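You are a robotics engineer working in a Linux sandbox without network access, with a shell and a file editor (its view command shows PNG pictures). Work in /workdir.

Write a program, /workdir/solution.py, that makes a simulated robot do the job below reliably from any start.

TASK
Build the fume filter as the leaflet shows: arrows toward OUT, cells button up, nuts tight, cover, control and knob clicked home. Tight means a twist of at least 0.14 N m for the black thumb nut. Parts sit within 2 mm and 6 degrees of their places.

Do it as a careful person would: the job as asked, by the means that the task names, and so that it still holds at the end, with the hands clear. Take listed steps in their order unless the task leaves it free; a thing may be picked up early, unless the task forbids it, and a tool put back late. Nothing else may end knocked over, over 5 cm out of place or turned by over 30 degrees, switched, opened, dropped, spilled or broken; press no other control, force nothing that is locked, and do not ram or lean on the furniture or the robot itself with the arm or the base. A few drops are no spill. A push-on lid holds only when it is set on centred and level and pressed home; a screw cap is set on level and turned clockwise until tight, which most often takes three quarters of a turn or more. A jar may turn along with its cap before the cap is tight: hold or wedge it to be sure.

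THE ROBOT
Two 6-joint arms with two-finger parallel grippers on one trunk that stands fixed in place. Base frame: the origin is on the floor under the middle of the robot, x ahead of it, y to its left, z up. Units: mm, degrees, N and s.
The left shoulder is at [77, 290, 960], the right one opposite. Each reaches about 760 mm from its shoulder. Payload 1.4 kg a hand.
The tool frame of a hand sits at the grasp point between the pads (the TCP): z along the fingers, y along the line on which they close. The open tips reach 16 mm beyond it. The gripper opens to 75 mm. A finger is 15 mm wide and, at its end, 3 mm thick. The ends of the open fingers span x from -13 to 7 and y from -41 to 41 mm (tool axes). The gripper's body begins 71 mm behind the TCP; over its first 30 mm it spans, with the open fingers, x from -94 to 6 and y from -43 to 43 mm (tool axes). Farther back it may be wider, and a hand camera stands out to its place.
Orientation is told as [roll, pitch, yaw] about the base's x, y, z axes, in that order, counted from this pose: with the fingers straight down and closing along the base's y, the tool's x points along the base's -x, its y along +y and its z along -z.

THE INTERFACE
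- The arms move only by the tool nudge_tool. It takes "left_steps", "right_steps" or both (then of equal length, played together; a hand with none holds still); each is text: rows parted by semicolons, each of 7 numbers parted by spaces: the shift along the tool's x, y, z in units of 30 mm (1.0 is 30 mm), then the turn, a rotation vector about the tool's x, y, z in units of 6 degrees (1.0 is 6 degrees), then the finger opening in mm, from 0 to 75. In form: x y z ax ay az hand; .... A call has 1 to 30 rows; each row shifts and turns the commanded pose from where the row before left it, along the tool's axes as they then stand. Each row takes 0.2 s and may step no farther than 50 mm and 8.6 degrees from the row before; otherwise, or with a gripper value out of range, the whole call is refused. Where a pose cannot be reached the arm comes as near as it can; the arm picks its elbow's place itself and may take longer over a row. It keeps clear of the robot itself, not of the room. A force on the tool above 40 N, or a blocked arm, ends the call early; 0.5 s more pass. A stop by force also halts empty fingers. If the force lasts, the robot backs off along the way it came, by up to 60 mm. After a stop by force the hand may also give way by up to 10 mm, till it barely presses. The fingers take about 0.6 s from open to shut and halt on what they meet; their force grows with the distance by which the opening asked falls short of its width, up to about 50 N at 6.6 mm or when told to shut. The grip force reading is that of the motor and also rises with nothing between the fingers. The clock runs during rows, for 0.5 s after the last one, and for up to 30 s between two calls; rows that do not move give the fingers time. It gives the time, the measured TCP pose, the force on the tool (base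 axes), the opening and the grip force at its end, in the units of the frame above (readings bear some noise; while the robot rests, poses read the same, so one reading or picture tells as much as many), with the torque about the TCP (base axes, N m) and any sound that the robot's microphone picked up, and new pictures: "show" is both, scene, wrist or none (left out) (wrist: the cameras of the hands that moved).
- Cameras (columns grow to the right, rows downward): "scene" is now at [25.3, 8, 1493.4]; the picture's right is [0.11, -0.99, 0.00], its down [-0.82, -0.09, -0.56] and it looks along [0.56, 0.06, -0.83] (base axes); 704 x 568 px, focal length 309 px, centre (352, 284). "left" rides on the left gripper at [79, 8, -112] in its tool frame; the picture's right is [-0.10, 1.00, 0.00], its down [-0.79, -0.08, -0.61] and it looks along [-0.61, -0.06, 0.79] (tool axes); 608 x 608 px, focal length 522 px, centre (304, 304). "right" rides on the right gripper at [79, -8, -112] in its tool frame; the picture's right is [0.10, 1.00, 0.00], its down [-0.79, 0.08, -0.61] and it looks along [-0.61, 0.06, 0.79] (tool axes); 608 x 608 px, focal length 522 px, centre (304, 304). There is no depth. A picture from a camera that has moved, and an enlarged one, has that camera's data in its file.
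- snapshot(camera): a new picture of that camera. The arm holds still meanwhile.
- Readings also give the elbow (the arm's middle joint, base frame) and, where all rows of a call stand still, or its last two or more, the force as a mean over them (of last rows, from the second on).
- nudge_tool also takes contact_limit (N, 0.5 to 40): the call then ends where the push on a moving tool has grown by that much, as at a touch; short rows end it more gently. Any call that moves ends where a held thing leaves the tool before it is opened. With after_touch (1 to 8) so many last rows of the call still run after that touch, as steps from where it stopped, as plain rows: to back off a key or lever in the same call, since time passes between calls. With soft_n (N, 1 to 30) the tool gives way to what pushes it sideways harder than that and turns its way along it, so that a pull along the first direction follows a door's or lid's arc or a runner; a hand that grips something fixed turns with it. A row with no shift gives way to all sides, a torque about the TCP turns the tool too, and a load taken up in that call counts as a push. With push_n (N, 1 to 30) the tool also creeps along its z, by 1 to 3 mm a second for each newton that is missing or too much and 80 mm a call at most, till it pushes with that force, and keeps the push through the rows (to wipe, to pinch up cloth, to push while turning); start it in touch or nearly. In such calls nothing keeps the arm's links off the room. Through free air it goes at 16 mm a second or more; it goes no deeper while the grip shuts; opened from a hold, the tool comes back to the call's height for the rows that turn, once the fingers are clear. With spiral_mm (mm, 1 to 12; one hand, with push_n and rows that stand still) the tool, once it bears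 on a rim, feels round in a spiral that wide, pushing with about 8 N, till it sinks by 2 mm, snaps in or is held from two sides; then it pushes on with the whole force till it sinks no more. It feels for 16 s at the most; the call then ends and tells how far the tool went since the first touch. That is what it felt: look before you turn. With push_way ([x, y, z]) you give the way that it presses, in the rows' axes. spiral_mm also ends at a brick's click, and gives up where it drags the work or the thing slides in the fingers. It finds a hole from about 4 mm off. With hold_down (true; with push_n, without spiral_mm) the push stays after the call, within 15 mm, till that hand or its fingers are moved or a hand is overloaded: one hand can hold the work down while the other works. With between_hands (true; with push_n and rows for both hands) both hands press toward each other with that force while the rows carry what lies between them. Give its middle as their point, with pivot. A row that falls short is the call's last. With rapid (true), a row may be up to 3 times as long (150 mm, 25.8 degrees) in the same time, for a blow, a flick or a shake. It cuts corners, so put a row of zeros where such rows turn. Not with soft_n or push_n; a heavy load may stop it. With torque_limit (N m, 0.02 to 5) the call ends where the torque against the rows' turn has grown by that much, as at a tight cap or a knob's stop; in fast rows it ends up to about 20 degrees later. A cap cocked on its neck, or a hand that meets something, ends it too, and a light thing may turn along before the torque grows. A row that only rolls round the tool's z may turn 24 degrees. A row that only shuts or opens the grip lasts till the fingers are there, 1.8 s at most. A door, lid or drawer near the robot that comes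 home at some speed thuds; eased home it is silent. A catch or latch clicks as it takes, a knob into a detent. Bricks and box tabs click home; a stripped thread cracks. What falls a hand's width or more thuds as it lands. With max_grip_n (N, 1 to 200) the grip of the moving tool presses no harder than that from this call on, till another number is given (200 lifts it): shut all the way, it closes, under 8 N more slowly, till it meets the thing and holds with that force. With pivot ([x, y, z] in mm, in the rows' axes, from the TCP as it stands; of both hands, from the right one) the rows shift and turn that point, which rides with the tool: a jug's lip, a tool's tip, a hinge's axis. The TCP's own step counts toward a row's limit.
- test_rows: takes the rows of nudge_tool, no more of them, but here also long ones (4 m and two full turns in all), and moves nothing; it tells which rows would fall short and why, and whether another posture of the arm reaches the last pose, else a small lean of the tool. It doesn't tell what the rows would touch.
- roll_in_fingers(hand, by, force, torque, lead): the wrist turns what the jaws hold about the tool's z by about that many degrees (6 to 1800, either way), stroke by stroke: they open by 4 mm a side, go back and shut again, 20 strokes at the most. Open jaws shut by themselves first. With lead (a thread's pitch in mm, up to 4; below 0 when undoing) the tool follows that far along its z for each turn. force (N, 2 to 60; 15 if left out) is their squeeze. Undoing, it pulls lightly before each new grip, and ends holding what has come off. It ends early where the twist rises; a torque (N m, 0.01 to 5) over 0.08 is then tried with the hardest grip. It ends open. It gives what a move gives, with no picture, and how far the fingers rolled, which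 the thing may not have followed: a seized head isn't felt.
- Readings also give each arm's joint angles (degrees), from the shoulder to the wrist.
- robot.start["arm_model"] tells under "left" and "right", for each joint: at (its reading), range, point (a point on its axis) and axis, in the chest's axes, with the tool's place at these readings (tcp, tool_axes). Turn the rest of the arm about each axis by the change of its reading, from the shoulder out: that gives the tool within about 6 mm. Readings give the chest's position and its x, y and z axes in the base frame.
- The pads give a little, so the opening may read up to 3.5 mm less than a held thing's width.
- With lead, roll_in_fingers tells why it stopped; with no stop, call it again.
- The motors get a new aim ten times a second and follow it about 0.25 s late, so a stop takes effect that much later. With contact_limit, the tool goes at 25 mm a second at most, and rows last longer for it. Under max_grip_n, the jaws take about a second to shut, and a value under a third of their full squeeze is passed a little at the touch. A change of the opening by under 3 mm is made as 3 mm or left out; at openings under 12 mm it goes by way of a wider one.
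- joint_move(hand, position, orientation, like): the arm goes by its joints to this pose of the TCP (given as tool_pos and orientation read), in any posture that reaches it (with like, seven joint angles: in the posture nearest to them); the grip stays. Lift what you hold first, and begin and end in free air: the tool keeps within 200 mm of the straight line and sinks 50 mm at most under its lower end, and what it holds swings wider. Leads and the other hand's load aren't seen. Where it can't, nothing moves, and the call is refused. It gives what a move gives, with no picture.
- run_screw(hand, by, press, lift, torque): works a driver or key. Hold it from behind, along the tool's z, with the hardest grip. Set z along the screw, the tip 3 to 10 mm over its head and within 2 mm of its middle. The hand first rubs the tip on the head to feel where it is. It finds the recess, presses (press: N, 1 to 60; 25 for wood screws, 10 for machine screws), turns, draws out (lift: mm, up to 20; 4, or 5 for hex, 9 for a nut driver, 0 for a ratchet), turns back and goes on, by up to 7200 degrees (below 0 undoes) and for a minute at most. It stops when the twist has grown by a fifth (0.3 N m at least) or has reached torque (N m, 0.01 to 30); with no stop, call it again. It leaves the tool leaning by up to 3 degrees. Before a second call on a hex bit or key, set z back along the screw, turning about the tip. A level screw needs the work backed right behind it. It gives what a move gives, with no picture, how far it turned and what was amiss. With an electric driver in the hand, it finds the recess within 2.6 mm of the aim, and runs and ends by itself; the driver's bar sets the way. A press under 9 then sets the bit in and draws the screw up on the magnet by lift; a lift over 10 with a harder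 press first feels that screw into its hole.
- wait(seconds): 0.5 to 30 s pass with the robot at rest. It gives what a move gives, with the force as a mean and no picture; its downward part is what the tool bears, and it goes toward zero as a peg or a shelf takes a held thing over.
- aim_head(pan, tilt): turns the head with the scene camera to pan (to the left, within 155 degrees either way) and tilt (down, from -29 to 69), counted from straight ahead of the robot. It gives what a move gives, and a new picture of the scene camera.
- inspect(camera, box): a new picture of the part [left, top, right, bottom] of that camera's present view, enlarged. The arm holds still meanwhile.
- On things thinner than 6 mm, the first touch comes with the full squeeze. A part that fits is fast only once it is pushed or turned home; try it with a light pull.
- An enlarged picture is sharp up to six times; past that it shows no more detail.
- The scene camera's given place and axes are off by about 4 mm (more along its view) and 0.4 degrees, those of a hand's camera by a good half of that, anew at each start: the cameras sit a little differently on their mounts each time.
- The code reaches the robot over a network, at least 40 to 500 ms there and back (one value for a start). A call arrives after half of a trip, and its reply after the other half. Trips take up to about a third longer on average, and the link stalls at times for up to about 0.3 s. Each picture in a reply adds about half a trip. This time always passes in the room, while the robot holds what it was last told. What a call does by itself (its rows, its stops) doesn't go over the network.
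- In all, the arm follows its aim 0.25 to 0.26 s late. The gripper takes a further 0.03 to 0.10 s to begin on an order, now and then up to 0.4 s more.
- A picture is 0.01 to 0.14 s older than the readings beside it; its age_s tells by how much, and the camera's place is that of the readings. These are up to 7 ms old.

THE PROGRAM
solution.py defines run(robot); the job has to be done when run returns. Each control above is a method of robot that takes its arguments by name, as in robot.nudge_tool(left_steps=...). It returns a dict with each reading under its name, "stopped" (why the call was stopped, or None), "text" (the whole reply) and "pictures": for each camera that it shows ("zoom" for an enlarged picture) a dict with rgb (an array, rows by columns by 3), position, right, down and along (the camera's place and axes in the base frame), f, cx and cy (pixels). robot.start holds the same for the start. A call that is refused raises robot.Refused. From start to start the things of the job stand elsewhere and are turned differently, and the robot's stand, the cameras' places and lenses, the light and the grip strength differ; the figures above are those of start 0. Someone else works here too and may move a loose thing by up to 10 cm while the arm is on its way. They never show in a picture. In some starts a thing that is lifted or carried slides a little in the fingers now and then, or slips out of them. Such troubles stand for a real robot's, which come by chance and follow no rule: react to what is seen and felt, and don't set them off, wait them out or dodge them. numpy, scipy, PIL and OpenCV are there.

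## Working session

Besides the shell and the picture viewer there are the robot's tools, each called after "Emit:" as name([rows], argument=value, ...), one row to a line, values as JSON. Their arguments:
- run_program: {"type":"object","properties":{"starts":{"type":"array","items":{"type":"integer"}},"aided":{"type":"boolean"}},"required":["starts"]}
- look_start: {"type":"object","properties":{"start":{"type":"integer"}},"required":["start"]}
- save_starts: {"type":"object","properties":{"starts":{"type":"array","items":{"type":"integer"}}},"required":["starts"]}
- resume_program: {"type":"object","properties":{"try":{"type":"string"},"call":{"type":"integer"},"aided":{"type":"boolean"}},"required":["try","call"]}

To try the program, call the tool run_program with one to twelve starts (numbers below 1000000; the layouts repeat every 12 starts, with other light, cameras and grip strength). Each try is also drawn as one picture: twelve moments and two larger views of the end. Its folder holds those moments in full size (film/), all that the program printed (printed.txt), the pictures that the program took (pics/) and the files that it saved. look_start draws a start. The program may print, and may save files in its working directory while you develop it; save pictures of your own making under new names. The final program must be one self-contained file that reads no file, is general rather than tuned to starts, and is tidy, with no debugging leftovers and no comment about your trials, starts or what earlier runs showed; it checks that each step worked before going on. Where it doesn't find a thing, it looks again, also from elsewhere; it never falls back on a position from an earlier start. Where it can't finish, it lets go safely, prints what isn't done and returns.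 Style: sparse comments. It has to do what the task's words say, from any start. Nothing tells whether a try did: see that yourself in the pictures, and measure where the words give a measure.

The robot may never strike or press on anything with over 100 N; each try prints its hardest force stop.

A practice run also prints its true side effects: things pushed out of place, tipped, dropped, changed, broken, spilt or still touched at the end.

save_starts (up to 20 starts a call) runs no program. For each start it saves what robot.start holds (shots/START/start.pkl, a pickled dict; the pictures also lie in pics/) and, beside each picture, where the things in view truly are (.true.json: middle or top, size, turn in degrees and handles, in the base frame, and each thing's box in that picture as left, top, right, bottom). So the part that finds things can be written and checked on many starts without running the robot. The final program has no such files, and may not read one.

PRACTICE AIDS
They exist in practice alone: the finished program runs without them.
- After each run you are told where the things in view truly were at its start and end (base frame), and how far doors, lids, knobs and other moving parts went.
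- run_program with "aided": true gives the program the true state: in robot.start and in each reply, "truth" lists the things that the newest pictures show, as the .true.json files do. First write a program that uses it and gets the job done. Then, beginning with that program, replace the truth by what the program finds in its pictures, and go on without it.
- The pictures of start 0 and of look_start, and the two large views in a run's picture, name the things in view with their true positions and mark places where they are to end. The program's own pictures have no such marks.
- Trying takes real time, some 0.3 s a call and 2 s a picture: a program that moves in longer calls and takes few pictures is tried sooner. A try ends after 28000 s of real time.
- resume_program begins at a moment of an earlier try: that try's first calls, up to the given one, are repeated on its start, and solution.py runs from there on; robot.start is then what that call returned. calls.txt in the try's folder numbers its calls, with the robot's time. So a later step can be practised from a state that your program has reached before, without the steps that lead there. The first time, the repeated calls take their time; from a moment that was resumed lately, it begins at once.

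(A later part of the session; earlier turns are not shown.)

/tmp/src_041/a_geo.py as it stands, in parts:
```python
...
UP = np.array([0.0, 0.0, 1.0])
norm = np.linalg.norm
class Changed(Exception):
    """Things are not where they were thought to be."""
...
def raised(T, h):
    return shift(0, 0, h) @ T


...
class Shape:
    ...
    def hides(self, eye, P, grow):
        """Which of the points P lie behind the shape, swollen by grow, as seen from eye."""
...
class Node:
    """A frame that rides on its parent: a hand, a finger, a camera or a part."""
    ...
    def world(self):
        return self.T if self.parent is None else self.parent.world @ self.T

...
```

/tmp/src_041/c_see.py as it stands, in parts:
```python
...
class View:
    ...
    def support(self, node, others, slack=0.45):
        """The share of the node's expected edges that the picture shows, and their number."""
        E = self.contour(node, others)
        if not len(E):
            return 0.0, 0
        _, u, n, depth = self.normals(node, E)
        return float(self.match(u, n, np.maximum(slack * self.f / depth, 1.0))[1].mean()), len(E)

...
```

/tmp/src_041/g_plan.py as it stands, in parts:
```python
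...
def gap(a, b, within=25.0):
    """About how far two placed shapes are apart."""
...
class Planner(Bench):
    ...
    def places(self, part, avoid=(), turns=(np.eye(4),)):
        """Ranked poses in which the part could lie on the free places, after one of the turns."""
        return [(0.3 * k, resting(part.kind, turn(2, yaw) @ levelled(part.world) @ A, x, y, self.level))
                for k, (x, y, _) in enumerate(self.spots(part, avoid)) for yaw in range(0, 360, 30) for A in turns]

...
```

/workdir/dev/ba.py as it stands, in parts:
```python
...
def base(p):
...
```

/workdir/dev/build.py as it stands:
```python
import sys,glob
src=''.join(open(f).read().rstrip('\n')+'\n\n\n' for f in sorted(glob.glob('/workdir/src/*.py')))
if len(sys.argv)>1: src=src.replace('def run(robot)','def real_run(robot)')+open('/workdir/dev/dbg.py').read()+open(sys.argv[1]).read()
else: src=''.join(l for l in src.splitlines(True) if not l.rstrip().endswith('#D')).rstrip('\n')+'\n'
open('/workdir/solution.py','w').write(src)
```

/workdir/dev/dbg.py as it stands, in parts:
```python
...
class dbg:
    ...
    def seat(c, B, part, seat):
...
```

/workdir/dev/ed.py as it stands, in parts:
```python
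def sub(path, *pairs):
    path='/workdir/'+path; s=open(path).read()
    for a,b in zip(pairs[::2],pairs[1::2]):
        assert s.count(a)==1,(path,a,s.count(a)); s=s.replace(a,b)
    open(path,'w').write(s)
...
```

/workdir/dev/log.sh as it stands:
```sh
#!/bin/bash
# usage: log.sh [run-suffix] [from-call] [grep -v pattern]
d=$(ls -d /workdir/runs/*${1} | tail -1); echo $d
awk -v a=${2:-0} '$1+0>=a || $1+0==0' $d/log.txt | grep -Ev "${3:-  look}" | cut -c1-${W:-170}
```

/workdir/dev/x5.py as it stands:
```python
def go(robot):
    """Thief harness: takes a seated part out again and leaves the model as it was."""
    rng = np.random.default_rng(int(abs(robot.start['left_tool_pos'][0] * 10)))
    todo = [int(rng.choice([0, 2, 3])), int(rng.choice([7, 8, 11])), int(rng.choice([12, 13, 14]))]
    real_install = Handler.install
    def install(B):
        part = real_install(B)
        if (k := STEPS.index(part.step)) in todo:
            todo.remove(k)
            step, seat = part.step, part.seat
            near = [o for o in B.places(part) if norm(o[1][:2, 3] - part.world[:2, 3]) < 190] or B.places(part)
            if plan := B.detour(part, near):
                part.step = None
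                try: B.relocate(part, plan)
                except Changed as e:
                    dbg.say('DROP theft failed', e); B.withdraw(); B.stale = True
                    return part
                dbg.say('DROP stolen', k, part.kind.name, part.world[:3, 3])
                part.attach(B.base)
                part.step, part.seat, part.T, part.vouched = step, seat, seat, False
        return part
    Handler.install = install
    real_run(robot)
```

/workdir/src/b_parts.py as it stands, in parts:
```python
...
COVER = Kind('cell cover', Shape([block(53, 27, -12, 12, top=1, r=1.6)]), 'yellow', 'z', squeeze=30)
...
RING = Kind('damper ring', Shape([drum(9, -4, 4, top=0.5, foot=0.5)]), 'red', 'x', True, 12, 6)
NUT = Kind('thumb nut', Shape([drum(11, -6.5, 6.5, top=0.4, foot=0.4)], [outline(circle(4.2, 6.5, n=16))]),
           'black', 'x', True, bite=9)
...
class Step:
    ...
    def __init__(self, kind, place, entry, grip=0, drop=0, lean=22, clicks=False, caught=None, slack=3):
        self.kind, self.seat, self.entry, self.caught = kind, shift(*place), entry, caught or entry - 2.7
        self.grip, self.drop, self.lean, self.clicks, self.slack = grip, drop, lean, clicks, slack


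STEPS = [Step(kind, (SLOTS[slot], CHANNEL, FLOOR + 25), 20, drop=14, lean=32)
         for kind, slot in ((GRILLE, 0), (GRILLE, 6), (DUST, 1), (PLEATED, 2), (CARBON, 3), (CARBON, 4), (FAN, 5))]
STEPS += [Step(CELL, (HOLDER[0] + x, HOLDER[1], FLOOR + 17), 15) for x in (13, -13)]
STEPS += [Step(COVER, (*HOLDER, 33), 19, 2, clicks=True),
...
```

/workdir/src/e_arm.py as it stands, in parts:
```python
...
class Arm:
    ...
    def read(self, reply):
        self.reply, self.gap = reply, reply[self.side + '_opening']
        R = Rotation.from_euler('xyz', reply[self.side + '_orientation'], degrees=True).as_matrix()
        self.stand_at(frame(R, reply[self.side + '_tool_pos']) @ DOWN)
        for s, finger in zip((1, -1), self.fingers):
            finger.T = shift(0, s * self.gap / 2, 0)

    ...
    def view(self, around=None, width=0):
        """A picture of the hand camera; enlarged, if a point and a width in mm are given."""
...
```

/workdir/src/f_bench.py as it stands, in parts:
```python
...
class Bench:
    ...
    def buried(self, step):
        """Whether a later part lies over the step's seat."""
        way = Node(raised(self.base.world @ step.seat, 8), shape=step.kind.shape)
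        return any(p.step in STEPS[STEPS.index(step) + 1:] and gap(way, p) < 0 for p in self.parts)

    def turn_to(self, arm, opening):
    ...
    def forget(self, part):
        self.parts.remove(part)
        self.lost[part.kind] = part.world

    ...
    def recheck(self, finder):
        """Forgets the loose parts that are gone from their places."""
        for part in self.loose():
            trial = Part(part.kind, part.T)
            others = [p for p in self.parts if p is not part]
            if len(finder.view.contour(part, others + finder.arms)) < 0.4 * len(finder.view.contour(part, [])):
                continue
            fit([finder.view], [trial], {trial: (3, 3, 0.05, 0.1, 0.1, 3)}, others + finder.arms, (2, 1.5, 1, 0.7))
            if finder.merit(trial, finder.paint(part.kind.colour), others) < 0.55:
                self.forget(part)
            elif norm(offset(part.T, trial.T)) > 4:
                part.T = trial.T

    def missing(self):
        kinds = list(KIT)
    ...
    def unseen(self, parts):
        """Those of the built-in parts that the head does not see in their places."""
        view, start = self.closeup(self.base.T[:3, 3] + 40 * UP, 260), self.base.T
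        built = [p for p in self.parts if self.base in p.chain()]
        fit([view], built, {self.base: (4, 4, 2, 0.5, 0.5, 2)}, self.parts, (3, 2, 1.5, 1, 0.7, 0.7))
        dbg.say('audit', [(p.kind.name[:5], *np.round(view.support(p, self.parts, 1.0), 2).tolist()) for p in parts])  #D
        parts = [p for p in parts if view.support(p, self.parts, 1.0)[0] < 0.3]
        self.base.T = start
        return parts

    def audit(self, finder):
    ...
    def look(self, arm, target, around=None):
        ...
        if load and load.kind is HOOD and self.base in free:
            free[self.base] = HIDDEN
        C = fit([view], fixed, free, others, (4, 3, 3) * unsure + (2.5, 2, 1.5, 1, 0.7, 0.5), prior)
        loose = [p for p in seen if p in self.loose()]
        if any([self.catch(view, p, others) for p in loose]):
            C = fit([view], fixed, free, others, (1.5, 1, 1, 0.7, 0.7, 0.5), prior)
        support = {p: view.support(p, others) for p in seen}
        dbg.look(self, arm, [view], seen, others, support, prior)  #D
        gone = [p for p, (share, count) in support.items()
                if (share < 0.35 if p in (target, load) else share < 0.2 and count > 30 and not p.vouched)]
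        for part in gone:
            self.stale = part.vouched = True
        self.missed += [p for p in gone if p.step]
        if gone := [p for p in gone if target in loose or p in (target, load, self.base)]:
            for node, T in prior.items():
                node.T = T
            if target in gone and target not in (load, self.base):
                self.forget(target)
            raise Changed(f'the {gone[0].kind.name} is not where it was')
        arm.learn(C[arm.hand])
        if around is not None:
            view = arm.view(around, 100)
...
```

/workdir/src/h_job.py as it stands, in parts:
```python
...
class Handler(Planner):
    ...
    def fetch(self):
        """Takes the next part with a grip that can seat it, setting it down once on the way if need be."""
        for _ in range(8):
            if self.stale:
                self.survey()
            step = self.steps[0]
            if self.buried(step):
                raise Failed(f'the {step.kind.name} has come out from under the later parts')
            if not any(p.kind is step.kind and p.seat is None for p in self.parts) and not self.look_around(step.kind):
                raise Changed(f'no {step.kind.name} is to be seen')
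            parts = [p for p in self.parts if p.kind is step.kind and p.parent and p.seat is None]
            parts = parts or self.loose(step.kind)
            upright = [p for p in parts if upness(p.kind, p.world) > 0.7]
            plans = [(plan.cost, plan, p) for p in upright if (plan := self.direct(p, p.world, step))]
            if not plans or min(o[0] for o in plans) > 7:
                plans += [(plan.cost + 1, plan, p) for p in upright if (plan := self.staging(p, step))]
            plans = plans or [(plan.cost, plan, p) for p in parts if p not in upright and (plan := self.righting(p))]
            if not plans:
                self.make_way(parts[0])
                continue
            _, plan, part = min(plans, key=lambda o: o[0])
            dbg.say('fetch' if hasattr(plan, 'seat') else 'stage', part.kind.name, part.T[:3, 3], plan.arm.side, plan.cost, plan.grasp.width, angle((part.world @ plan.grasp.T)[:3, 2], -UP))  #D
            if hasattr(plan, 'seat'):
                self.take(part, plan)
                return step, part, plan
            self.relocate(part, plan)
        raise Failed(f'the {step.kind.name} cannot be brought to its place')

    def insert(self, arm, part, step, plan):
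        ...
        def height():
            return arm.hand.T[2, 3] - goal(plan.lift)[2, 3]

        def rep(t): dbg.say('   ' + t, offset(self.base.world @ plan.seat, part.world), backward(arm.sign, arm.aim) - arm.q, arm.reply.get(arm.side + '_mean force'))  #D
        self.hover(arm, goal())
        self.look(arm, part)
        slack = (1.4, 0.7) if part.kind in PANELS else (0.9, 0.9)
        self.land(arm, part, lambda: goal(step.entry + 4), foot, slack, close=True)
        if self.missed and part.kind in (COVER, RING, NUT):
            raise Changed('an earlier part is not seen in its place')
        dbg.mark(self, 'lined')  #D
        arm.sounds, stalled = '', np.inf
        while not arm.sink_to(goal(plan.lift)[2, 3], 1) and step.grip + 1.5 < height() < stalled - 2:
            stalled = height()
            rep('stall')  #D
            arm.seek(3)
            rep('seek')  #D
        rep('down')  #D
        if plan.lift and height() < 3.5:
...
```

```bash
cd /workdir; cat > /tmp/t.py <<'E'
import glob,re,collections,numpy as np
N={'gril':2,'dust':1,'plea':1,'carb':2,'fan':1,'cell':3,'spee':1,'hood':1,'damp':2,'thum':2}
V=collections.defaultdict(list); steps=0; alarms=collections.Counter()
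for d in sorted(glob.glob('runs/039_*')+glob.glob('runs/04[01]_start*')):
    if '103' in d: continue
    n=collections.Counter(); hit=set(); nut=False
    for l in open(d+'/log.txt'):
        if 'fetch thumb' in l: nut=True
        if ' SEAT ' in l:
            n[l.split('SEAT ')[1][:4].strip()]+=1; steps+=1; nut=False
            for t in hit: alarms[t]+=1
            hit=set()
        if ' look ' in l:
            for k,v in re.findall(r' ([a-z]{3,4}):(\d\.\d\d)',l):
                if k in N and n[k]>=N[k]:
                    V[k+'*'*(nut and k=='damp')].append(float(v))
                    for t in (0.3,0.4,0.45):
                        if float(v)<t: hit.add(t)
for k,v in V.items(): print(k,len(v),np.percentile(v,[0,1,5,50]).round(2))
print(steps,alarms)
E
python /tmp/t.py; grep -n "def hides" -A22 src/a_geo.py | head -50; for x in "042_start110 617 680" "042_start116 266 322"; do set -- $x; W=260 dev/log.sh $1 $2 'zzz' | awk -v b=$3 '$1+0<=b' | grep -E "look|fetch|SEAT" | sed 's/\[[^]]*\]//g; s/  */ /g' | cut -c1-130 | head -14; done
```

```text
gril 906 [0.   0.39 0.58 0.81]
dust 479 [0.   0.3  0.63 0.83]
plea 462 [0.22 0.45 0.63 0.81]
carb 705 [0.   0.4  0.63 0.85]
fan 209 [0.   0.28 0.44 0.68]
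cell 661 [0.55 0.63 0.7  0.9 ]
hood 609 [0.46 0.5  0.54 0.72]
spee 368 [0.31 0.45 0.56 0.74]
damp* 145 [0.45 0.6  0.82 0.91]
damp 514 [0.   0.61 0.73 0.87]
thum 351 [0.72 0.74 0.8  0.89]
240 Counter({0.45: 23, 0.4: 17, 0.3: 9})
159:    def hides(self, eye, P, grow):
160-        """Which of the points P lie behind the shape, swollen by grow, as seen from eye."""
161-        d = P - eye
162-        length = norm(d, axis=1)
163-        out = np.zeros(len(P), bool)
164-
165-        def passing(piece, among):
166-            c = piece.mid - eye
167-            t = np.clip(d[among] @ c / length[among], 0, length[among])
168-            return among[c @ c - 2 * t * (d[among] @ c) / length[among] + t * t < (piece.radius + abs(grow)) ** 2]
169-
170-        near = passing(self, np.arange(len(P)))
171-        for s in self.solids if len(near) else ():
172-            k = passing(s, near)
173-            rate = d[k] @ s.planes[:, :3].T
174-            t = (grow - s.planes[:, :3] @ eye - s.planes[:, 3]) / np.where(abs(rate) < 1e-9, 1e-9, rate)
175-            enter = np.where(rate <= -1e-9, t, 0).max(1)
176-            leave = np.where(rate > -1e-9, t, 1).min(1)
177-            out[k] |= enter < np.minimum(leave, 1)
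178-        return out
179-
180-    def distance(self, P, within=25.0):
181-        """A lower bound of each point's distance from the shape, cut off at within."""
 617 946 look l base:0.70 plea:0.86 dust:0.58 cell:0.72 cell:0.75 gril:0.57
 617 946 fetch cell cover right 1.88 27.00 9.83
 622 958 look r base:0.53 hood:0.61 cell:0.92 plea:0.71 dust:0.83 carb:0.74 carb:0.80 knob:0.94 damp:0.90 fan:0.83 gril:0.88
 626 963 look r base:0.82 hood:0.69 cell:0.96 knob:0.92 damp:0.87
 631 972 look r base:0.59 hood:0.66 cell:0.94 knob:0.92 damp:0.89
 639 984 look r base:0.78 cell:0.95 plea:0.82 dust:0.82 carb:0.93 carb:0.88 cell:0.86 gril:0.87
 644 991 look r base:0.82 cell:0.94 plea:0.86 dust:0.92 carb:0.92 carb:0.91 gril:0.89
 645 991 look r cell:0.96
 650 998 look r base:0.81 cell:0.94 plea:0.84 dust:0.90 carb:0.93 carb:0.90 gril:0.89
 651 998 look r cell:0.95
 662 1014 look r base:0.82 cell:0.96 plea:0.87 dust:0.82 carb:0.94 carb:0.88 gril:0.86
 662 1014 SEAT cell cover true yaw 0.00 tilt 0 real 833
 662 1014 fetch speed control right 2.60 30.00 0.02
 665 1018 look r damp:0.99 damp:0.88 spee:0.85 thum:0.89 thum:0.87
 266 431 look l base:0.73 plea:0.71 dust:0.17 carb:0.92 knob:0.91 cell:0.85 gril:0.69
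 266 431 fetch carbon cartridge left 1.91 15.00 10.02
 269 436 look l carb:0.88 carb:0.89 fan:0.93
 272 441 look l carb:0.96 carb:0.92 fan:0.98
 280 456 look l base:0.68 hood:0.63 cell:0.93 plea:0.09 dust:0.19 carb:0.86 damp:0.95 damp:0.99 spee:0.76 gril:0.38 gril:0.70 thum
 285 464 look l base:0.75 cell:0.94 plea:0.14 dust:0.19 carb:0.90 damp:0.93 spee:0.82 gril:0.59 gril:0.86 thum:0.90
 286 464 look l carb:0.92
 299 490 look l base:0.78 cell:0.94 plea:0.19 dust:0.19 carb:0.86 damp:0.94 spee:0.83 gril:0.58 gril:0.87 thum:0.86
 300 490 look l carb:0.88
 305 500 look l base:0.75 cell:0.94 plea:0.17 dust:0.24 carb:0.87 damp:0.93 spee:0.84 gril:0.56 gril:0.86 thum:0.90
 306 500 look l carb:0.93
 313 509 look l base:0.71 cell:0.93 plea:0.24 dust:0.22 carb:0.88 damp:0.96 spee:0.89 gril:0.38 gril:0.81 thum:0.87
 313 509 SEAT carbon cartridge true yaw 0.00 tilt 0 real 406
 321 518 fetch carbon cartridge left 1.88 15.00 10.02
```

```bash
cd /workdir; python - <<'E'
exec(open('/workdir/dev/ed.py').read())
sub('src/b_parts.py',"""        self.grip, self.drop, self.lean, self.clicks, self.slack = grip, drop, lean, clicks, slack
""","""        self.grip, self.drop, self.lean, self.clicks, self.slack = grip, drop, lean, clicks, slack

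    def covers(self, other):
        point = other.seat[:3, 3] - self.seat[:3, 3]
        return point[2] < 0 and self.kind.shape.hides(point + 200 * UP, point[None], 0)[0]
""")
sub('src/f_bench.py',
"""        way = Node(raised(self.base.world @ step.seat, 8), shape=step.kind.shape)
        return any(p.step in STEPS[STEPS.index(step) + 1:] and gap(way, p) < 0 for p in self.parts)
""","""        return any(p.step and p.step.covers(step) for p in self.parts)
""",
"""        parts = [p for p in parts if view.support(p, self.parts, 1.0)[0] < 0.3]
        self.base.T = start
        return parts
""","""        shares = {p: view.support(p, self.parts, 1.0)[0] for p in parts}
        self.base.T = start
        return sorted((p for p in parts if shares[p] < 0.5), key=shares.get)
""",
"""                self.forget(part)
        self.missed = []
""","""                self.forget(part)
        for part in self.missed:
            part.vouched = True
        self.missed = []
""",
"""        gone = [p for p, (share, count) in support.items()
                if (share < 0.35 if p in (target, load) else share < 0.2 and count > 30 and not p.vouched)]
""","""        self.missed += [p for p, (share, count) in support.items() if p.step and share < 0.4 and count > 25]
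        gone = [p for p, (share, count) in support.items() if not p.step
                and (share < 0.35 if p in (target, load) else share < 0.2 and count > 30 and not p.vouched)]
""",
"""        self.missed += [p for p in gone if p.step]
""","")
sub('src/h_job.py',
"""        if self.missed and part.kind in (COVER, RING, NUT):
            raise Changed('an earlier part is not seen in its place')
""","""        if part.kind is NUT and any(step.covers(p.step) and not p.vouched for p in self.missed):
            raise Changed('the ring is not seen on its post')
""",
"""            if self.stale:
""","""            if self.stale or self.missed:
""")
sub('dev/x5.py',
"todo = [int(rng.choice([0, 2, 3])), int(rng.choice([7, 8, 11])), int(rng.choice([12, 13, 14]))]",
"todo = [int(rng.choice([0, 2])), 7, int(rng.choice([12, 13])), 14]",
"near = [o for o in B.places(part) if norm(o[1][:2, 3] - part.world[:2, 3]) < 190] or B.places(part)",
"near = B.places(part)[36:60] or B.places(part)")
E
python - <<'E'
import glob
for f in sorted(glob.glob('/workdir/src/*.py')): exec(open(f).read())
for i,a in enumerate(STEPS): print(i,a.kind.name,[j for j,b in enumerate(STEPS) if a.covers(b)])
E
grep -n "def look_around" -A14 src/f_bench.py; grep -n "^    def fetch" -A16 src/h_job.py
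```

```text
0 grille []
1 grille []
2 dust filter []
3 pleated filter []
4 carbon cartridge []
5 carbon cartridge []
6 fan []
7 cell []
8 cell []
9 cell cover [7, 8]
10 speed control []
11 hood [0, 1, 2, 3, 4, 5, 6]
12 damper ring []
13 damper ring []
14 thumb nut [12]
15 thumb nut [13]
16 knob [10]
167:    def look_around(self, kind):
168-        """Searches with the hand cameras for a part that the head does not see."""
169-        dbg.say('look around', kind.name)  #D
170-        for x, y, roll in itertools.product((420, 540), (100, -200, 330), (0, -60, 60)):
171-            arm = self.arms[y < 0]
172-            self.turn_to(arm, 75)
173-            arm.travel(arm.upright(np.array([x, y, self.level + 150]), roll), self.floor)
174-            finder = Finder(self.look(arm, None), self.level, arm.body())
175-            if (part := finder.find(kind, self.parts, True)) and part.merit > SURE:
176-                return self.welcome(part, finder.view, arm.body())
177-        return None
178-
179-    def unseen(self, parts):
180-        """Those of the built-in parts that the head does not see in their places."""
181-        view, start = self.closeup(self.base.T[:3, 3] + 40 * UP, 260), self.base.T
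181:    def fetch(self):
182-        """Takes the next part with a grip that can seat it, setting it down once on the way if need be."""
183-        for _ in range(8):
184-            if self.stale or self.missed:
185-                self.survey()
186-            step = self.steps[0]
187-            if self.buried(step):
188-                raise Failed(f'the {step.kind.name} has come out from under the later parts')
189-            if not any(p.kind is step.kind and p.seat is None for p in self.parts) and not self.look_around(step.kind):
190-                raise Changed(f'no {step.kind.name} is to be seen')
191-            parts = [p for p in self.parts if p.kind is step.kind and p.parent and p.seat is None]
192-            parts = parts or self.loose(step.kind)
193-            upright = [p for p in parts if upness(p.kind, p.world) > 0.7]
194-            plans = [(plan.cost, plan, p) for p in upright if (plan := self.direct(p, p.world, step))]
195-            if not plans or min(o[0] for o in plans) > 7:
196-                plans += [(plan.cost + 1, plan, p) for p in upright if (plan := self.staging(p, step))]
197-            plans = plans or [(plan.cost, plan, p) for p in parts if p not in upright and (plan := self.righting(p))]
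```

```bash
cd /workdir; python dev/build.py dev/x5.py; python -m pyflakes solution.py | head
```

```text
python3.13: No module named pyflakes
```

Emit:
run_program(starts=[120,121,124,126,127,130], aided=true)

```text
start 120: the program ran to its end; ended at 3692 s after 1812 calls; force stops 0; side effects: none; picture: runs/043_start120/film.png
truly, at the start (base frame, mm): filter base middle [560.0, -7.0, 780.0], turned -68.0 degrees; filter grille middle [443.0, 383.0, 765.0], turned -81.0 degrees; dust filter middle [397.0, 202.0, 765.0], turned -67.0 degrees; pleated filter middle [569.0, 238.0, 765.0], turned -84.0 degrees; carbon cartridge middle [483.0, 264.0, 765.0], turned -98.0 degrees; carbon cartridge middle [561.0, 144.0, 765.0], turned -89.0 degrees; filter grille middle [691.0, 122.0, 765.0], turned -123.0 degrees; filter hood middle [627.0, -223.0, 764.0], turned -95.0 degrees; damper ring middle [512.0, -137.0, 744.0], turned -92.0 degrees; battery cell middle [508.0, 199.0, 758.0], turned -125.0 degrees; damper ring middle [515.0, -175.0, 744.0], turned -91.0 degrees; battery cell middle [376.0, 69.0, 758.0], turned -62.0 degrees; black thumb nut middle [442.0, -256.0, 747.0], turned -81.0 degrees; black thumb nut middle [557.0, -337.0, 747.0], turned -113.0 degrees; cell cover middle [431.0, -197.0, 752.0], turned -59.0 degrees; speed control middle [411.0, -72.0, 755.0], turned -115.0 degrees
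truly, at the end (base frame, mm): filter base middle [422.0, -55.0, 780.0], turned -132.0 degrees; filter grille middle [389.0, -106.0, 771.0], turned -132.0 degrees; filter hood middle [430.0, -62.0, 790.0], turned -132.0 degrees; damper ring middle [460.0, -91.0, 805.0], turned -153.0 degrees; damper ring middle [405.0, -38.0, 810.0], turned 43.0 degrees; black thumb nut middle [419.0, 152.0, 747.0], turned 11.0 degrees; black thumb nut middle [557.0, -337.0, 747.0], turned -113.0 degrees; cell cover middle [415.0, 7.0, 773.0], turned 48.0 degrees; speed control middle [358.0, -57.0, 761.0], turned -132.0 degrees; speed knob middle [485.0, -211.0, 747.0], turned -81.0 degrees; scrap tray middle [605.0, 600.0, 754.0], turned -90.0 degrees
Stopped: no damper ring is to be seen
Not done: damper ring, thumb nut, thumb nut, knob

start 121: the program ran to its end; ended at 1888 s after 1095 calls; force stops 1, the hardest at 46 N; side effects: none; picture: runs/043_start121/film.png
truly, at the start (base frame, mm): filter base middle [580.0, 36.0, 780.0], turned -77.0 degrees; filter grille middle [383.0, 222.0, 765.0], turned -60.0 degrees; dust filter middle [473.0, 168.0, 765.0], turned -123.0 degrees; pleated filter middle [589.0, 388.0, 765.0], turned -116.0 degrees; carbon cartridge middle [495.0, 252.0, 765.0], turned -62.0 degrees; carbon cartridge middle [585.0, 185.0, 765.0], turned -65.0 degrees; filter grille middle [728.0, 240.0, 765.0], turned -65.0 degrees; filter hood middle [634.0, -168.0, 764.0], turned -77.0 degrees; damper ring middle [520.0, -166.0, 744.0], turned -65.0 degrees; battery cell middle [380.0, 75.0, 758.0], turned -77.0 degrees; damper ring middle [528.0, -254.0, 744.0], turned -116.0 degrees; battery cell middle [466.0, 44.0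, 758.0], turned -63.0 degrees; black thumb nut middle [636.0, -320.0, 747.0], turned -67.0 degrees; black thumb nut middle [585.0, -307.0, 747.0], turned -87.0 degrees; cell cover middle [405.0, -289.0, 752.0], turned -98.0 degrees; speed control middle [444.0, -193.0, 755.0], turned -119.0 degrees
truly, at the end (base frame, mm): filter base middle [393.0, -284.0, 780.0], turned 107.0 degrees; filter grille middle [400.0, -344.0, 771.0], turned 107.0 degrees; dust filter middle [396.0, -330.0, 771.0], turned 107.0 degrees; pleated filter middle [390.0, -309.0, 771.0], turned 107.0 degrees; carbon cartridge middle [378.0, -269.0, 771.0], turned 106.0 degrees; carbon cartridge middle [383.0, -287.0, 771.0], turned 107.0 degrees; filter fan middle [372.0, -248.0, 771.0], turned 107.0 degrees; filter grille middle [366.0, -230.0, 771.0], turned 107.0 degrees; filter hood middle [634.0, -168.0, 764.0], turned -77.0 degrees; damper ring middle [520.0, -166.0, 744.0], turned -65.0 degrees; battery cell middle [446.0, -299.0, 764.0], turned 25.0 degrees; damper ring middle [528.0, -254.0, 744.0], turned -116.0 degrees; battery cell middle [453.0, -324.0, 764.0], turned -120.0 degrees; black thumb nut middle [636.0, -320.0, 747.0], turned -67.0 degrees; black thumb nut middle [585.0, -307.0, 747.0], turned -87.0 degrees; cell cover middle [450.0, -311.0, 773.0], turned 107.0 degrees
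Stopped: the speed control cannot be reached
Not done: speed control, hood, damper ring, damper ring, thumb nut, thumb nut, knob

start 124: the program ran to its end; ended at 2695 s after 1768 calls; force stops 0; side effects: none; picture: runs/043_start124/film.png
truly, at the start (base frame, mm): filter base middle [594.0, 56.0, 780.0], turned -97.0 degrees; filter grille middle [531.0, 347.0, 765.0], turned -98.0 degrees; dust filter middle [450.0, 196.0, 765.0], turned -66.0 degrees; pleated filter middle [496.0, 443.0, 765.0], turned -59.0 degrees; carbon cartridge middle [459.0, 316.0, 765.0], turned -94.0 degrees; carbon cartridge middle [561.0, 201.0, 765.0], turned -118.0 degrees; filter fan middle [676.0, 247.0, 765.0], turned -85.0 degrees; filter hood middle [646.0, -138.0, 764.0], turned -64.0 degrees; damper ring middle [485.0, -123.0, 744.0], turned -105.0 degrees; battery cell middle [368.0, 94.0, 758.0], turned -114.0 degrees; damper ring middle [527.0, -125.0, 744.0], turned -98.0 degrees; battery cell middle [475.0, 134.0, 758.0], turned -121.0 degrees; black thumb nut middle [571.0, -297.0, 747.0], turned -91.0 degrees; cell cover middle [451.0, -276.0, 752.0], turned -88.0 degrees; speed control middle [395.0, -107.0, 755.0], turned -129.0 degrees; speed knob middle [425.0, -43.0, 747.0], turned -63.0 degrees
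truly, at the end (base frame, mm): filter base middle [429.0, -52.0, 780.0], turned -133.0 degrees; filter grille middle [477.0, -15.0, 771.0], turned -133.0 degrees; dust filter middle [467.0, -26.0, 771.0], turned -133.0 degrees; pleated filter middle [452.0, -42.0, 771.0], turned -133.0 degrees; carbon cartridge middle [436.0, -59.0, 771.0], turned -133.0 degrees; carbon cartridge middle [423.0, -73.0, 771.0], turned -132.0 degrees; filter fan middle [409.0, -89.0, 771.0], turned -133.0 degrees; filter grille middle [396.0, -103.0, 771.0], turned -133.0 degrees; filter hood middle [437.0, -60.0, 790.0], turned -133.0 degrees; damper ring middle [468.0, -89.0, 805.0], turned 4.0 degrees; battery cell middle [414.0, 1.0, 764.0], turned -34.0 degrees; damper ring middle [406.0, -31.0, 805.0], turned -69.0 degrees; battery cell middle [432.0, 20.0, 764.0], turned -96.0 degrees; black thumb nut middle [467.0, -87.0, 815.0], turned -38.0 degrees; black thumb nut middle [406.0, -30.0, 815.0], turned -127.0 degrees; cell cover middle [423.0, 11.0, 773.0], turned -132.0 degrees
The filter is built.

start 126: the program ran to its end; ended at 3152 s after 1963 calls; force stops 0; side effects: none; picture: runs/043_start126/film.png
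truly, at the start (base frame, mm): filter base middle [605.0, 55.0, 780.0], turned -97.0 degrees; filter grille middle [474.0, 361.0, 765.0], turned -69.0 degrees; dust filter middle [490.0, 116.0, 765.0], turned -81.0 degrees; pleated filter middle [577.0, 353.0, 765.0], turned -107.0 degrees; carbon cartridge middle [419.0, 252.0, 765.0], turned -88.0 degrees; carbon cartridge middle [686.0, 193.0, 765.0], turned -65.0 degrees; filter fan middle [543.0, 296.0, 765.0], turned -81.0 degrees; filter grille middle [692.0, 268.0, 765.0], turned -114.0 degrees; filter hood middle [725.0, -200.0, 764.0], turned -87.0 degrees; damper ring middle [615.0, -113.0, 744.0], turned -72.0 degrees; battery cell middle [533.0, 222.0, 758.0], turned -82.0 degrees; damper ring middle [487.0, -241.0, 744.0], turned -129.0 degrees; battery cell middle [419.0, 142.0, 758.0], turned -97.0 degrees; black thumb nut middle [562.0, -154.0, 747.0], turned -104.0 degrees; black thumb nut middle [467.0, -368.0, 747.0], turned -62.0 degrees; cell cover middle [381.0, -202.0, 752.0], turned -65.0 degrees
truly, at the end (base frame, mm): filter base middle [441.0, -56.0, 780.0], turned -136.0 degrees; filter grille middle [491.0, -22.0, 771.0], turned -136.0 degrees; dust filter middle [480.0, -32.0, 771.0], turned -136.0 degrees; pleated filter middle [465.0, -47.0, 771.0], turned -136.0 degrees; carbon cartridge middle [448.0, -63.0, 771.0], turned -136.0 degrees; carbon cartridge middle [434.0, -76.0, 771.0], turned -136.0 degrees; filter fan middle [419.0, -91.0, 771.0], turned -136.0 degrees; filter grille middle [406.0, -104.0, 771.0], turned -136.0 degrees; filter hood middle [449.0, -64.0, 790.0], turned -136.0 degrees; damper ring middle [478.0, -94.0, 805.0], turned -38.0 degrees; battery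 cell middle [448.0, 16.0, 764.0], turned -65.0 degrees; damper ring middle [420.0, -33.0, 805.0], turned -85.0 degrees; battery cell middle [429.0, -2.0, 764.0], turned -17.0 degrees; black thumb nut middle [419.0, -33.0, 815.0], turned 56.0 degrees; black thumb nut middle [478.0, -93.0, 815.0], turned 94.0 degrees; cell cover middle [438.0, 7.0, 773.0], turned 44.0 degrees
The filter is built.

start 127: the program ran to its end; ended at 3034 s after 1885 calls; force stops 0; side effects: none; picture: runs/043_start127/film.png
truly, at the start (base frame, mm): filter base middle [619.0, 21.0, 780.0], turned -99.0 degrees; filter grille middle [438.0, 332.0, 765.0], turned -86.0 degrees; dust filter middle [480.0, 275.0, 765.0], turned -106.0 degrees; pleated filter middle [553.0, 247.0, 765.0], turned -95.0 degrees; carbon cartridge middle [383.0, 289.0, 765.0], turned -55.0 degrees; carbon cartridge middle [616.0, 205.0, 765.0], turned -104.0 degrees; filter fan middle [652.0, 288.0, 765.0], turned -80.0 degrees; filter grille middle [610.0, 157.0, 765.0], turned -65.0 degrees; filter hood middle [668.0, -189.0, 764.0], turned -97.0 degrees; damper ring middle [501.0, -102.0, 744.0], turned -99.0 degrees; battery cell middle [493.0, 40.0, 758.0], turned -66.0 degrees; damper ring middle [416.0, -154.0, 744.0], turned -119.0 degrees; battery cell middle [517.0, 200.0, 758.0], turned -75.0 degrees; black thumb nut middle [434.0, -310.0, 747.0], turned -122.0 degrees; cell cover middle [469.0, -253.0, 752.0], turned -89.0 degrees; speed control middle [395.0, -199.0, 755.0], turned -87.0 degrees
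truly, at the end (base frame, mm): filter base middle [439.0, -68.0, 780.0], turned -138.0 degrees; filter grille middle [490.0, -36.0, 771.0], turned -138.0 degrees; dust filter middle [479.0, -46.0, 771.0], turned -138.0 degrees; pleated filter middle [463.0, -60.0, 771.0], turned -138.0 degrees; carbon cartridge middle [431.0, -88.0, 771.0], turned -138.0 degrees; carbon cartridge middle [446.0, -76.0, 771.0], turned -138.0 degrees; filter fan middle [416.0, -103.0, 771.0], turned -138.0 degrees; filter grille middle [402.0, -116.0, 771.0], turned -138.0 degrees; filter hood middle [447.0, -76.0, 790.0], turned -138.0 degrees; damper ring middle [418.0, -45.0, 805.0], turned -71.0 degrees; battery cell middle [430.0, -14.0, 764.0], turned -20.0 degrees; damper ring middle [475.0, -108.0, 805.0], turned -42.0 degrees; battery cell middle [448.0, 3.0, 764.0], turned -43.0 degrees; black thumb nut middle [418.0, -45.0, 815.0], turned -67.0 degrees; black thumb nut middle [474.0, -107.0, 815.0], turned 37.0 degrees; cell cover middle [439.0, -5.0, 773.0], turned -137.0 degrees
The filter is built.

start 130: the program ran to its end; ended at 3397 s after 2130 calls; force stops 0; side effects: none; picture: runs/043_start130/film.png
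truly, at the start (base frame, mm): filter base middle [618.0, -9.0, 780.0], turned -94.0 degrees; filter grille middle [447.0, 368.0, 765.0], turned -66.0 degrees; dust filter middle [421.0, 208.0, 765.0], turned -59.0 degrees; pleated filter middle [582.0, 391.0, 765.0], turned -104.0 degrees; carbon cartridge middle [457.0, 292.0, 765.0], turned -95.0 degrees; carbon cartridge middle [595.0, 242.0, 765.0], turned -107.0 degrees; filter fan middle [575.0, 289.0, 765.0], turned -103.0 degrees; filter grille middle [679.0, 137.0, 765.0], turned -92.0 degrees; filter hood middle [642.0, -186.0, 764.0], turned -102.0 degrees; damper ring middle [446.0, -69.0, 744.0], turned -114.0 degrees; battery cell middle [397.0, 54.0, 758.0], turned -71.0 degrees; damper ring middle [470.0, -137.0, 744.0], turned -112.0 degrees; battery cell middle [427.0, 154.0, 758.0], turned -117.0 degrees; black thumb nut middle [515.0, -287.0, 747.0], turned -86.0 degrees; black thumb nut middle [422.0, -352.0, 747.0], turned -95.0 degrees; cell cover middle [406.0, -246.0, 752.0], turned -118.0 degrees
truly, at the end (base frame, mm): filter base middle [428.0, -54.0, 780.0], turned -133.0 degrees; filter grille middle [394.0, -103.0, 771.0], turned -133.0 degrees; filter hood middle [436.0, -61.0, 790.0], turned -134.0 degrees; damper ring middle [467.0, -90.0, 805.0], turned -84.0 degrees; damper ring middle [405.0, -32.0, 805.0], turned -141.0 degrees; black thumb nut middle [466.0, -89.0, 815.0], turned -46.0 degrees; black thumb nut middle [405.0, -32.0, 815.0], turned -26.0 degrees; cell cover middle [422.0, 9.0, 773.0], turned -133.0 degrees; speed control middle [364.0, -54.0, 761.0], turned 47.0 degrees; speed knob middle [364.0, -54.0, 774.0], turned 45.0 degrees; scrap tray middle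 [605.0, 600.0, 754.0], turned -90.0 degrees
The filter is built.
```

```bash
cd /workdir; for d in runs/043_start*; do echo "== $d"; grep -E "DROP|STRAYED|audit|CHANGED|look around|NOT HOME|Error|drag|make way" $d/log.txt | sed 's/array//g; s/  */ /g' | cut -c1-120 | awk 'NR<=19'; done
```

```text
== runs/043_start120
 84 166 drag right 3.78 [425. -62. 740.3]
 192 382 DROP stolen 0 grille [438.1 430.7 765.3]
 236 463 audit [('grill', 0.17, 110.0)]
 237 463 STRAYED grille
 659 1308 DROP stolen 7 cell [454.4 86.4 757.3]
 707 1396 audit [('cell', 0.32, 54.0)]
 708 1396 STRAYED cell
1035 2046 DROP stolen 13 damper ring [440.4 280.4 744.3]
1105 2186 DROP stolen 14 thumb nut [421.1 145.1 746.8]
1126 2228 CHANGED the nut was not gripped
1139 2247 audit [('dampe', 0.34, 38.0), ('thumb', 0.11, 58.0)]
1140 2247 STRAYED thumb nut
1141 2247 STRAYED damper ring
1177 2339 NOT HOME damper ring
1187 2364 CHANGED the damper ring is not where it was
1194 2373 look around damper ring
1256 2511 CHANGED no damper ring is to be seen
1263 2520 look around damper ring
1325 2659 CHANGED no damper ring is to be seen
== runs/043_start121
 93 150 drag left 3.00 [425. -62. 739.7]
 409 676 DROP stolen 2 dust filter [547.8 53.1 764.7]
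 464 764 audit [('dust ', 0.27, 88.0)]
 465 764 STRAYED dust filter
 592 987 CHANGED stopped in row 6 (left hand): the held thing left the tool; the commanded pose is now the measured one
 823 1393 DROP stolen 7 cell [485.9 161.1 756.7]
 914 1552 audit [('cell', 0.29, 55.0)]
 915 1552 STRAYED cell
 988 1679 audit [('grill', 0.88, 85.0)]
1064 1823 CHANGED stopped in row 2 (right hand): the force on the tool passed its limit at 46 N (the readings are from a
== runs/043_start124
 108 160 drag left 2.70 [425. -62. 738.4]
 313 481 DROP stolen 2 dust filter [441.1 84.3 763.4]
 361 552 audit [('dust ', 0.28, 87.0)]
 362 552 STRAYED dust filter
 676 1038 DROP stolen 7 cell [440.6 309.7 755.4]
 718 1095 audit [('cell', 0.33, 55.0)]
 719 1095 STRAYED cell
 849 1285 audit [('fan', 0.86, 103.0), ('grill', 0.77, 114.0)]
 860 1302 CHANGED the hood is not where it was
1043 1594 DROP stolen 12 damper ring [ 503.1 -289.9 742.4]
1086 1646 audit [('dampe', 0.22, 36.0)]
1087 1646 STRAYED damper ring
1188 1787 DROP stolen 14 thumb nut [ 501.4 -261.1 744.9]
1199 1805 CHANGED the nut was not gripped
1212 1819 audit [('thumb', 0.09, 58.0)]
1213 1819 STRAYED thumb nut
1766 2688 audit [('cell ', 0.93, 78.0), ('pleat', 0.0, 0.0), ('carbo', 0.0, 0.0), ('carbo', 0.0, 0.0), ('knob', 0.87, 42
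1768 2688 audit [('cell ', 0.93, 78.0), ('knob', 0.87, 42.0), ('thumb', 0.93, 58.0), ('hood', 0.74, 408.0), ('thumb', 0.
== runs/043_start126
 125 192 drag left 2.77 [425. -62. 739.3]
 241 379 DROP stolen 0 grille [410.2 71.3 764.3]
 332 520 audit [('grill', 0.15, 109.0)]
 333 520 STRAYED grille
 732 1175 DROP stolen 7 cell [441.5 279.5 756.3]
 800 1281 audit [('cell', 0.35, 55.0)]
 801 1281 STRAYED cell
1164 1862 DROP stolen 12 damper ring [ 504.1 -242.6 743.3]
1202 1918 audit [('dampe', 0.25, 35.0)]
1203 1918 STRAYED damper ring
1362 2155 DROP stolen 14 thumb nut [ 501.4 -242.9 745.8]
1377 2179 CHANGED the nut was not gripped
1390 2195 audit [('thumb', 0.1, 58.0)]
1391 2195 STRAYED thumb nut
1962 3147 audit [('hood', 0.71, 411.0), ('cell ', 0.9, 71.0), ('pleat', 0.0, 0.0), ('dust ', 0.0, 0.0), ('carbo', 0.0, 0
1963 3147 audit [('hood', 0.71, 411.0), ('cell ', 0.9, 71.0), ('knob', 0.91, 42.0), ('thumb', 0.95, 58.0), ('thumb', 0.9
== runs/043_start127
 181 296 drag left 3.26 [425. -62. 725.]
 297 466 DROP stolen 0 grille [456.4 218.6 750. ]
 353 550 audit [('grill', 0.19, 110.0)]
 354 550 STRAYED grille
 410 653 drag right 0.14 [425. -62. 725.]
 747 1212 DROP stolen 7 cell [441.5 278.6 742. ]
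 808 1302 audit [('cell', 0.38, 55.0)]
 809 1302 STRAYED cell
1062 1712 DROP stolen 12 damper ring [411.3 86.6 729. ]
1115 1782 audit [('dampe', 0.22, 36.0)]
1116 1782 STRAYED damper ring
1256 1987 DROP stolen 14 thumb nut [ 501.7 -243.8 731.5]
1266 2004 CHANGED the nut was not gripped
1279 2019 audit [('thumb', 0.08, 58.0)]
1280 2019 STRAYED thumb nut
1883 3026 audit [('hood', 0.71, 410.0), ('cell ', 0.93, 77.0), ('pleat', 0.0, 0.0), ('dust ', 0.0, 0.0), ('carbo', 0.0, 
1885 3026 audit [('hood', 0.71, 410.0), ('cell ', 0.94, 77.0), ('knob', 0.86, 42.0), ('thumb', 0.94, 58.0), ('thumb', 0.
== runs/043_start130
 132 198 drag left 3.92 [425. -62. 738.6]
 426 663 DROP stolen 2 dust filter [516.9 159.6 763.6]
 502 786 audit [('dust ', 0.44, 87.0)]
 503 786 STRAYED dust filter
 617 1010 CHANGED the base is not where it was
 625 1019 audit [('pleat', 0.88, 126.0), ('grill', 0.93, 86.0)]
 628 1027 drag right 1.37 [425. -62. 738.6]
 649 1066 drag right 1.58 [425. -62. 738.6]
 740 1210 drag left 3.05 [425. -62. 738.6]
 921 1483 DROP stolen 7 cell [483.7 115. 755.6]
 921 1483 drag left 2.91 [425. -62. 738.6]
 955 1535 audit [('cell', 0.3, 54.0)]
 956 1535 STRAYED cell
1322 2133 DROP stolen 12 damper ring [ 514.9 -140.7 742.6]
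1389 2223 audit [('dampe', 0.19, 36.0)]
1390 2223 STRAYED damper ring
1511 2396 DROP stolen 14 thumb nut [427.3 158.3 745.1]
1526 2416 CHANGED the nut was not gripped
1539 2431 audit [('thumb', 0.09, 58.0)]
```

View /workdir/runs/043_start121/film.png

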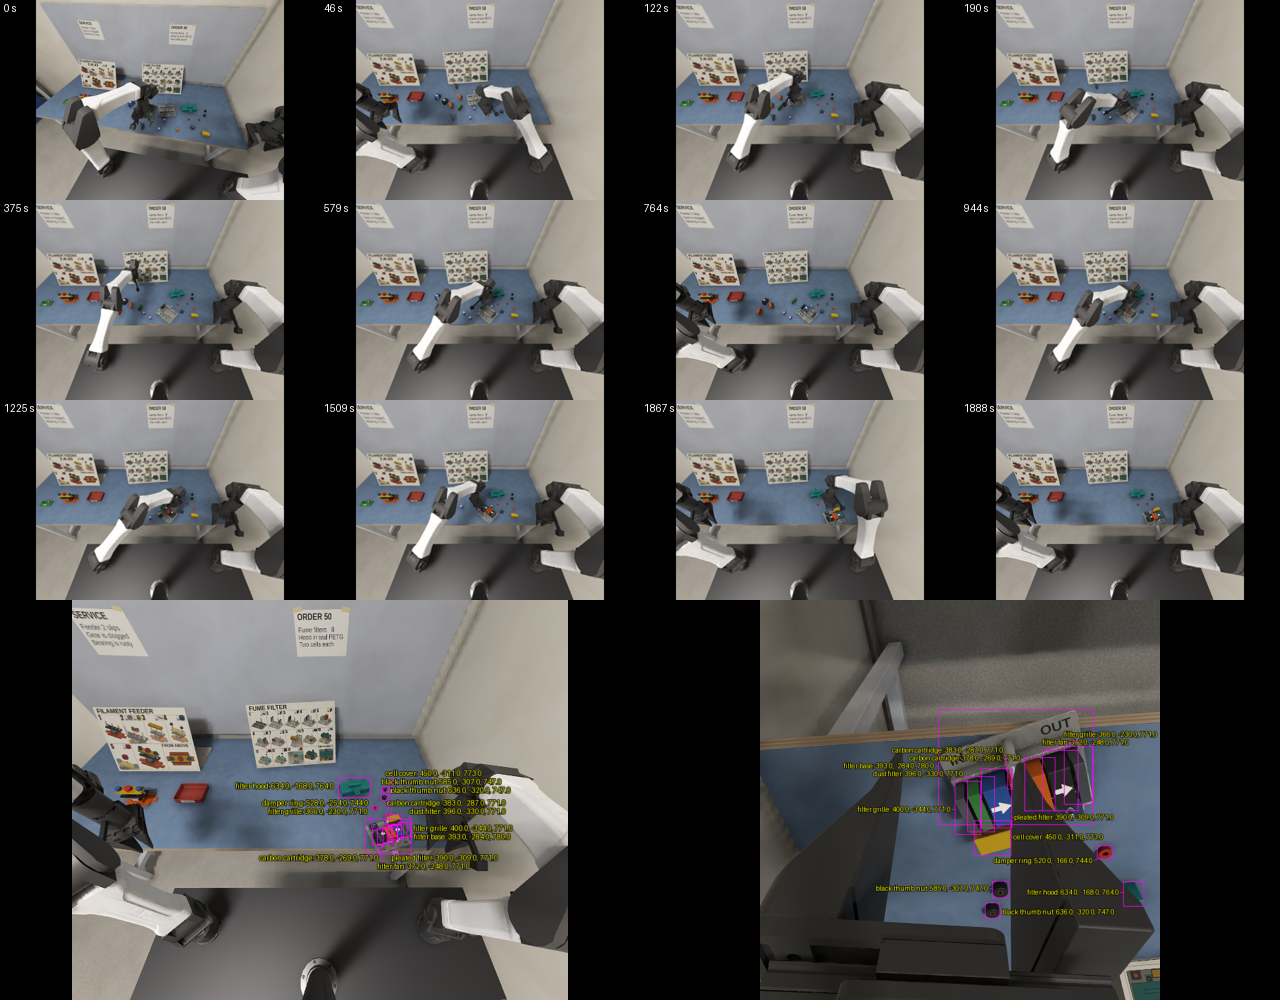

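```bash
cd /workdir; W=260 dev/log.sh 043_start121 1018 'zzz' | sed 's/  */ /g; s/ \(hood\|plea\|dust\|carb\|gril\|fan\|damp\|thum\|knob\):[0-9.]*\(\[[^]]*\]\)\?//g' | cut -c1-190 | head -64
```

```text
/workdir/runs/043_start121
1018 1731 down [-0. 0.7 0.7 0.3 -0.4 0.4] [-0.2 1.2 0.9 -0.9 -0.6 -0.4] [-0.3, 0.03, 3.13]
1019 1733 press 5.00 [-0.3 0.1 -1. ] [2.94, 2.22, 7.95]
1020 1735 press 10.00 [-1. -0.3 -2.5] [0.0, 0.24, 11.33]
1021 1736 > nudge_tool heard: snap
1021 1736 press 15.00 [-2.1 0.5 -4.4] [1.76, 2.02, 18.17]
1028 1745 look r [-0.1 0.1 -1.3 0. 0.2 -0. ] base:0.75 cell:0.92[-0.5 0.2 -0.7 1.5 -1.2 0.6]
1028 1745 sits 0.90 [-0.1 0.1 -0.4 0.5 -0.1 0.6]
1028 1745 SEAT cell cover [-42. -47. 33.] [-0.1 0.1 -0.4 0.5 -0.1 0.6] true [-42.7 -46.6 33. ] yaw 0.00 tilt 0 [761.0, 785.0] real 1142
1028 1745 fetch speed control [ 447. -191.6 749.7] right 2.84 30.00 0.02
1031 1751 look r [ 0.3 -0.1 -0.6 0.2 -0.3 0.1] base:0.79 spee:0.79
1033 1756 settle [0.4 0.4 1.1] 0.28 [ 0. -0.3 0.2 -0.2 -0.1 -0. ] [12. 43. 89. 46. 91. 42.]
1034 1756 look r [-0.2 -0. 1.4 -0.1 0.1 0. ] base:0.75 spee:0.83
1034 1756 landed [-0.1 0.8 2.5 -0. -0.2 -0.2] 0.36
1036 1760 take speed control [ 1. 0.5 1. 0. -0.3 -0.3]
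1038 1762 gap 29.30 30.00 26.90
1043 1776 look r [-0. -0.9 -1.3 0.1 0. -0. ] base:0.54 cell:0.92 spee:0.82
1045 1782 settle [-0.3 -0.2 -2.6] 0.44 [-0.1 0.4 0. -0.3 -0.2 -0.1] [ 46. 36. 104. 38. 91. -91.]
1046 1782 look r [-0.2 0.9 -0.2 -0.2 -0.1 0. ] base:0.71[ 0.5 -2. 0. 0. 0. -0.5] cell:0.76 spee:0.71
1047 1782 look r [-0. -0. -0.1 -0.1 -0. -0. ] spee:0.82
1047 1782 landed [ 0.1 2.4 -3.1 -0.6 -0.6 0.9] 2.39
1051 1792 settle [-0.8 0.2 -0.9] 0.96 [ 0. 0.1 0.1 -0.1 -0.1 0. ] [ 45. 36. 103. 39. 90. -91.]
1052 1792 look r [ 0. 0. -0.1 -0. -0. 0. ] base:0.71 cell:0.87 spee:0.77
1053 1792 look r [-0. -0. -0. -0.1 0. 0. ] spee:0.87
1053 1792 landed [ 0.6 0.3 -1. 0.1 -0.2 -0.1] 0.81
1053 1792 MARK lined
1055 1796 stall [-0.8 -0.1 3.1 -0.2 0. -0.1] [-0.2 2.1 1.3 -2.7 -0.3 -0.5] [-2.14, -0.43, 8.01]
1056 1812 > nudge_tool the right tool went since the first touch: [-0.1, 0.1, -1.1]
1057 1813 seek [-0.6 0.2 3.4 0.9 0.4 0.5] [0. 0. 0. 0. 0. 0.] None
1059 1816 down [-0.6 0.3 2.8 1. 0.4 0.5] [ 0.1 1.2 0.5 -1.7 0.1 0.1] [-0.98, 0.09, 4.15]
1060 1818 press 5.00 [-1.3 0. -0.8] [-1.0, 1.2, 7.99]
1061 1819 press 10.00 [-2.4 0.1 -1.8] [0.06, 1.61, 13.75]
1062 1821 press 15.00 [-3.5 0.2 -2.8] [0.08, 1.28, 18.97]
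1063 1822 press 20.00 [-5.8 -1.2 -4.6] [0.01, 0.78, 23.12]
1064 1823 > nudge_tool heard: snap | stopped in row 2 (right hand): the force on the tool passed its limit at 46 N (the readings are from after the stop); the commanded pose is now the measu
1064 1823 CHANGED stopped in row 2 (right hand): the force on the tool passed its limit at 46 N (the readings are from after the stop); the commanded pose is now the measured one
1071 1842 settle [7.2 3.4 6.6] 1.32 [-0.1 -0.8 -0.7 -0. -0.8 -0.2] [12. 40. 96. 40. 90. -5.]
1075 1852 settle [ 0.2 0.7 -0.7] 0.12 [-0.1 0.2 -0.1 -0. -0.4 -0.1] [12. 41. 96. 40. 90. -5.]
1091 1871 base? 0 0.01 [-4.5 -3.3 -0. -0. -0. -0.5]
1091 1871 base? 0 0.02 [ 35.9 -42.4 -0. -0. 0. -0.5]
1091 1871 base? 0 0.07 [ -7.3 -132. -0. 0. -0. -0.7]
1091 1871 survey level 739.71 missing [] real 1275
```

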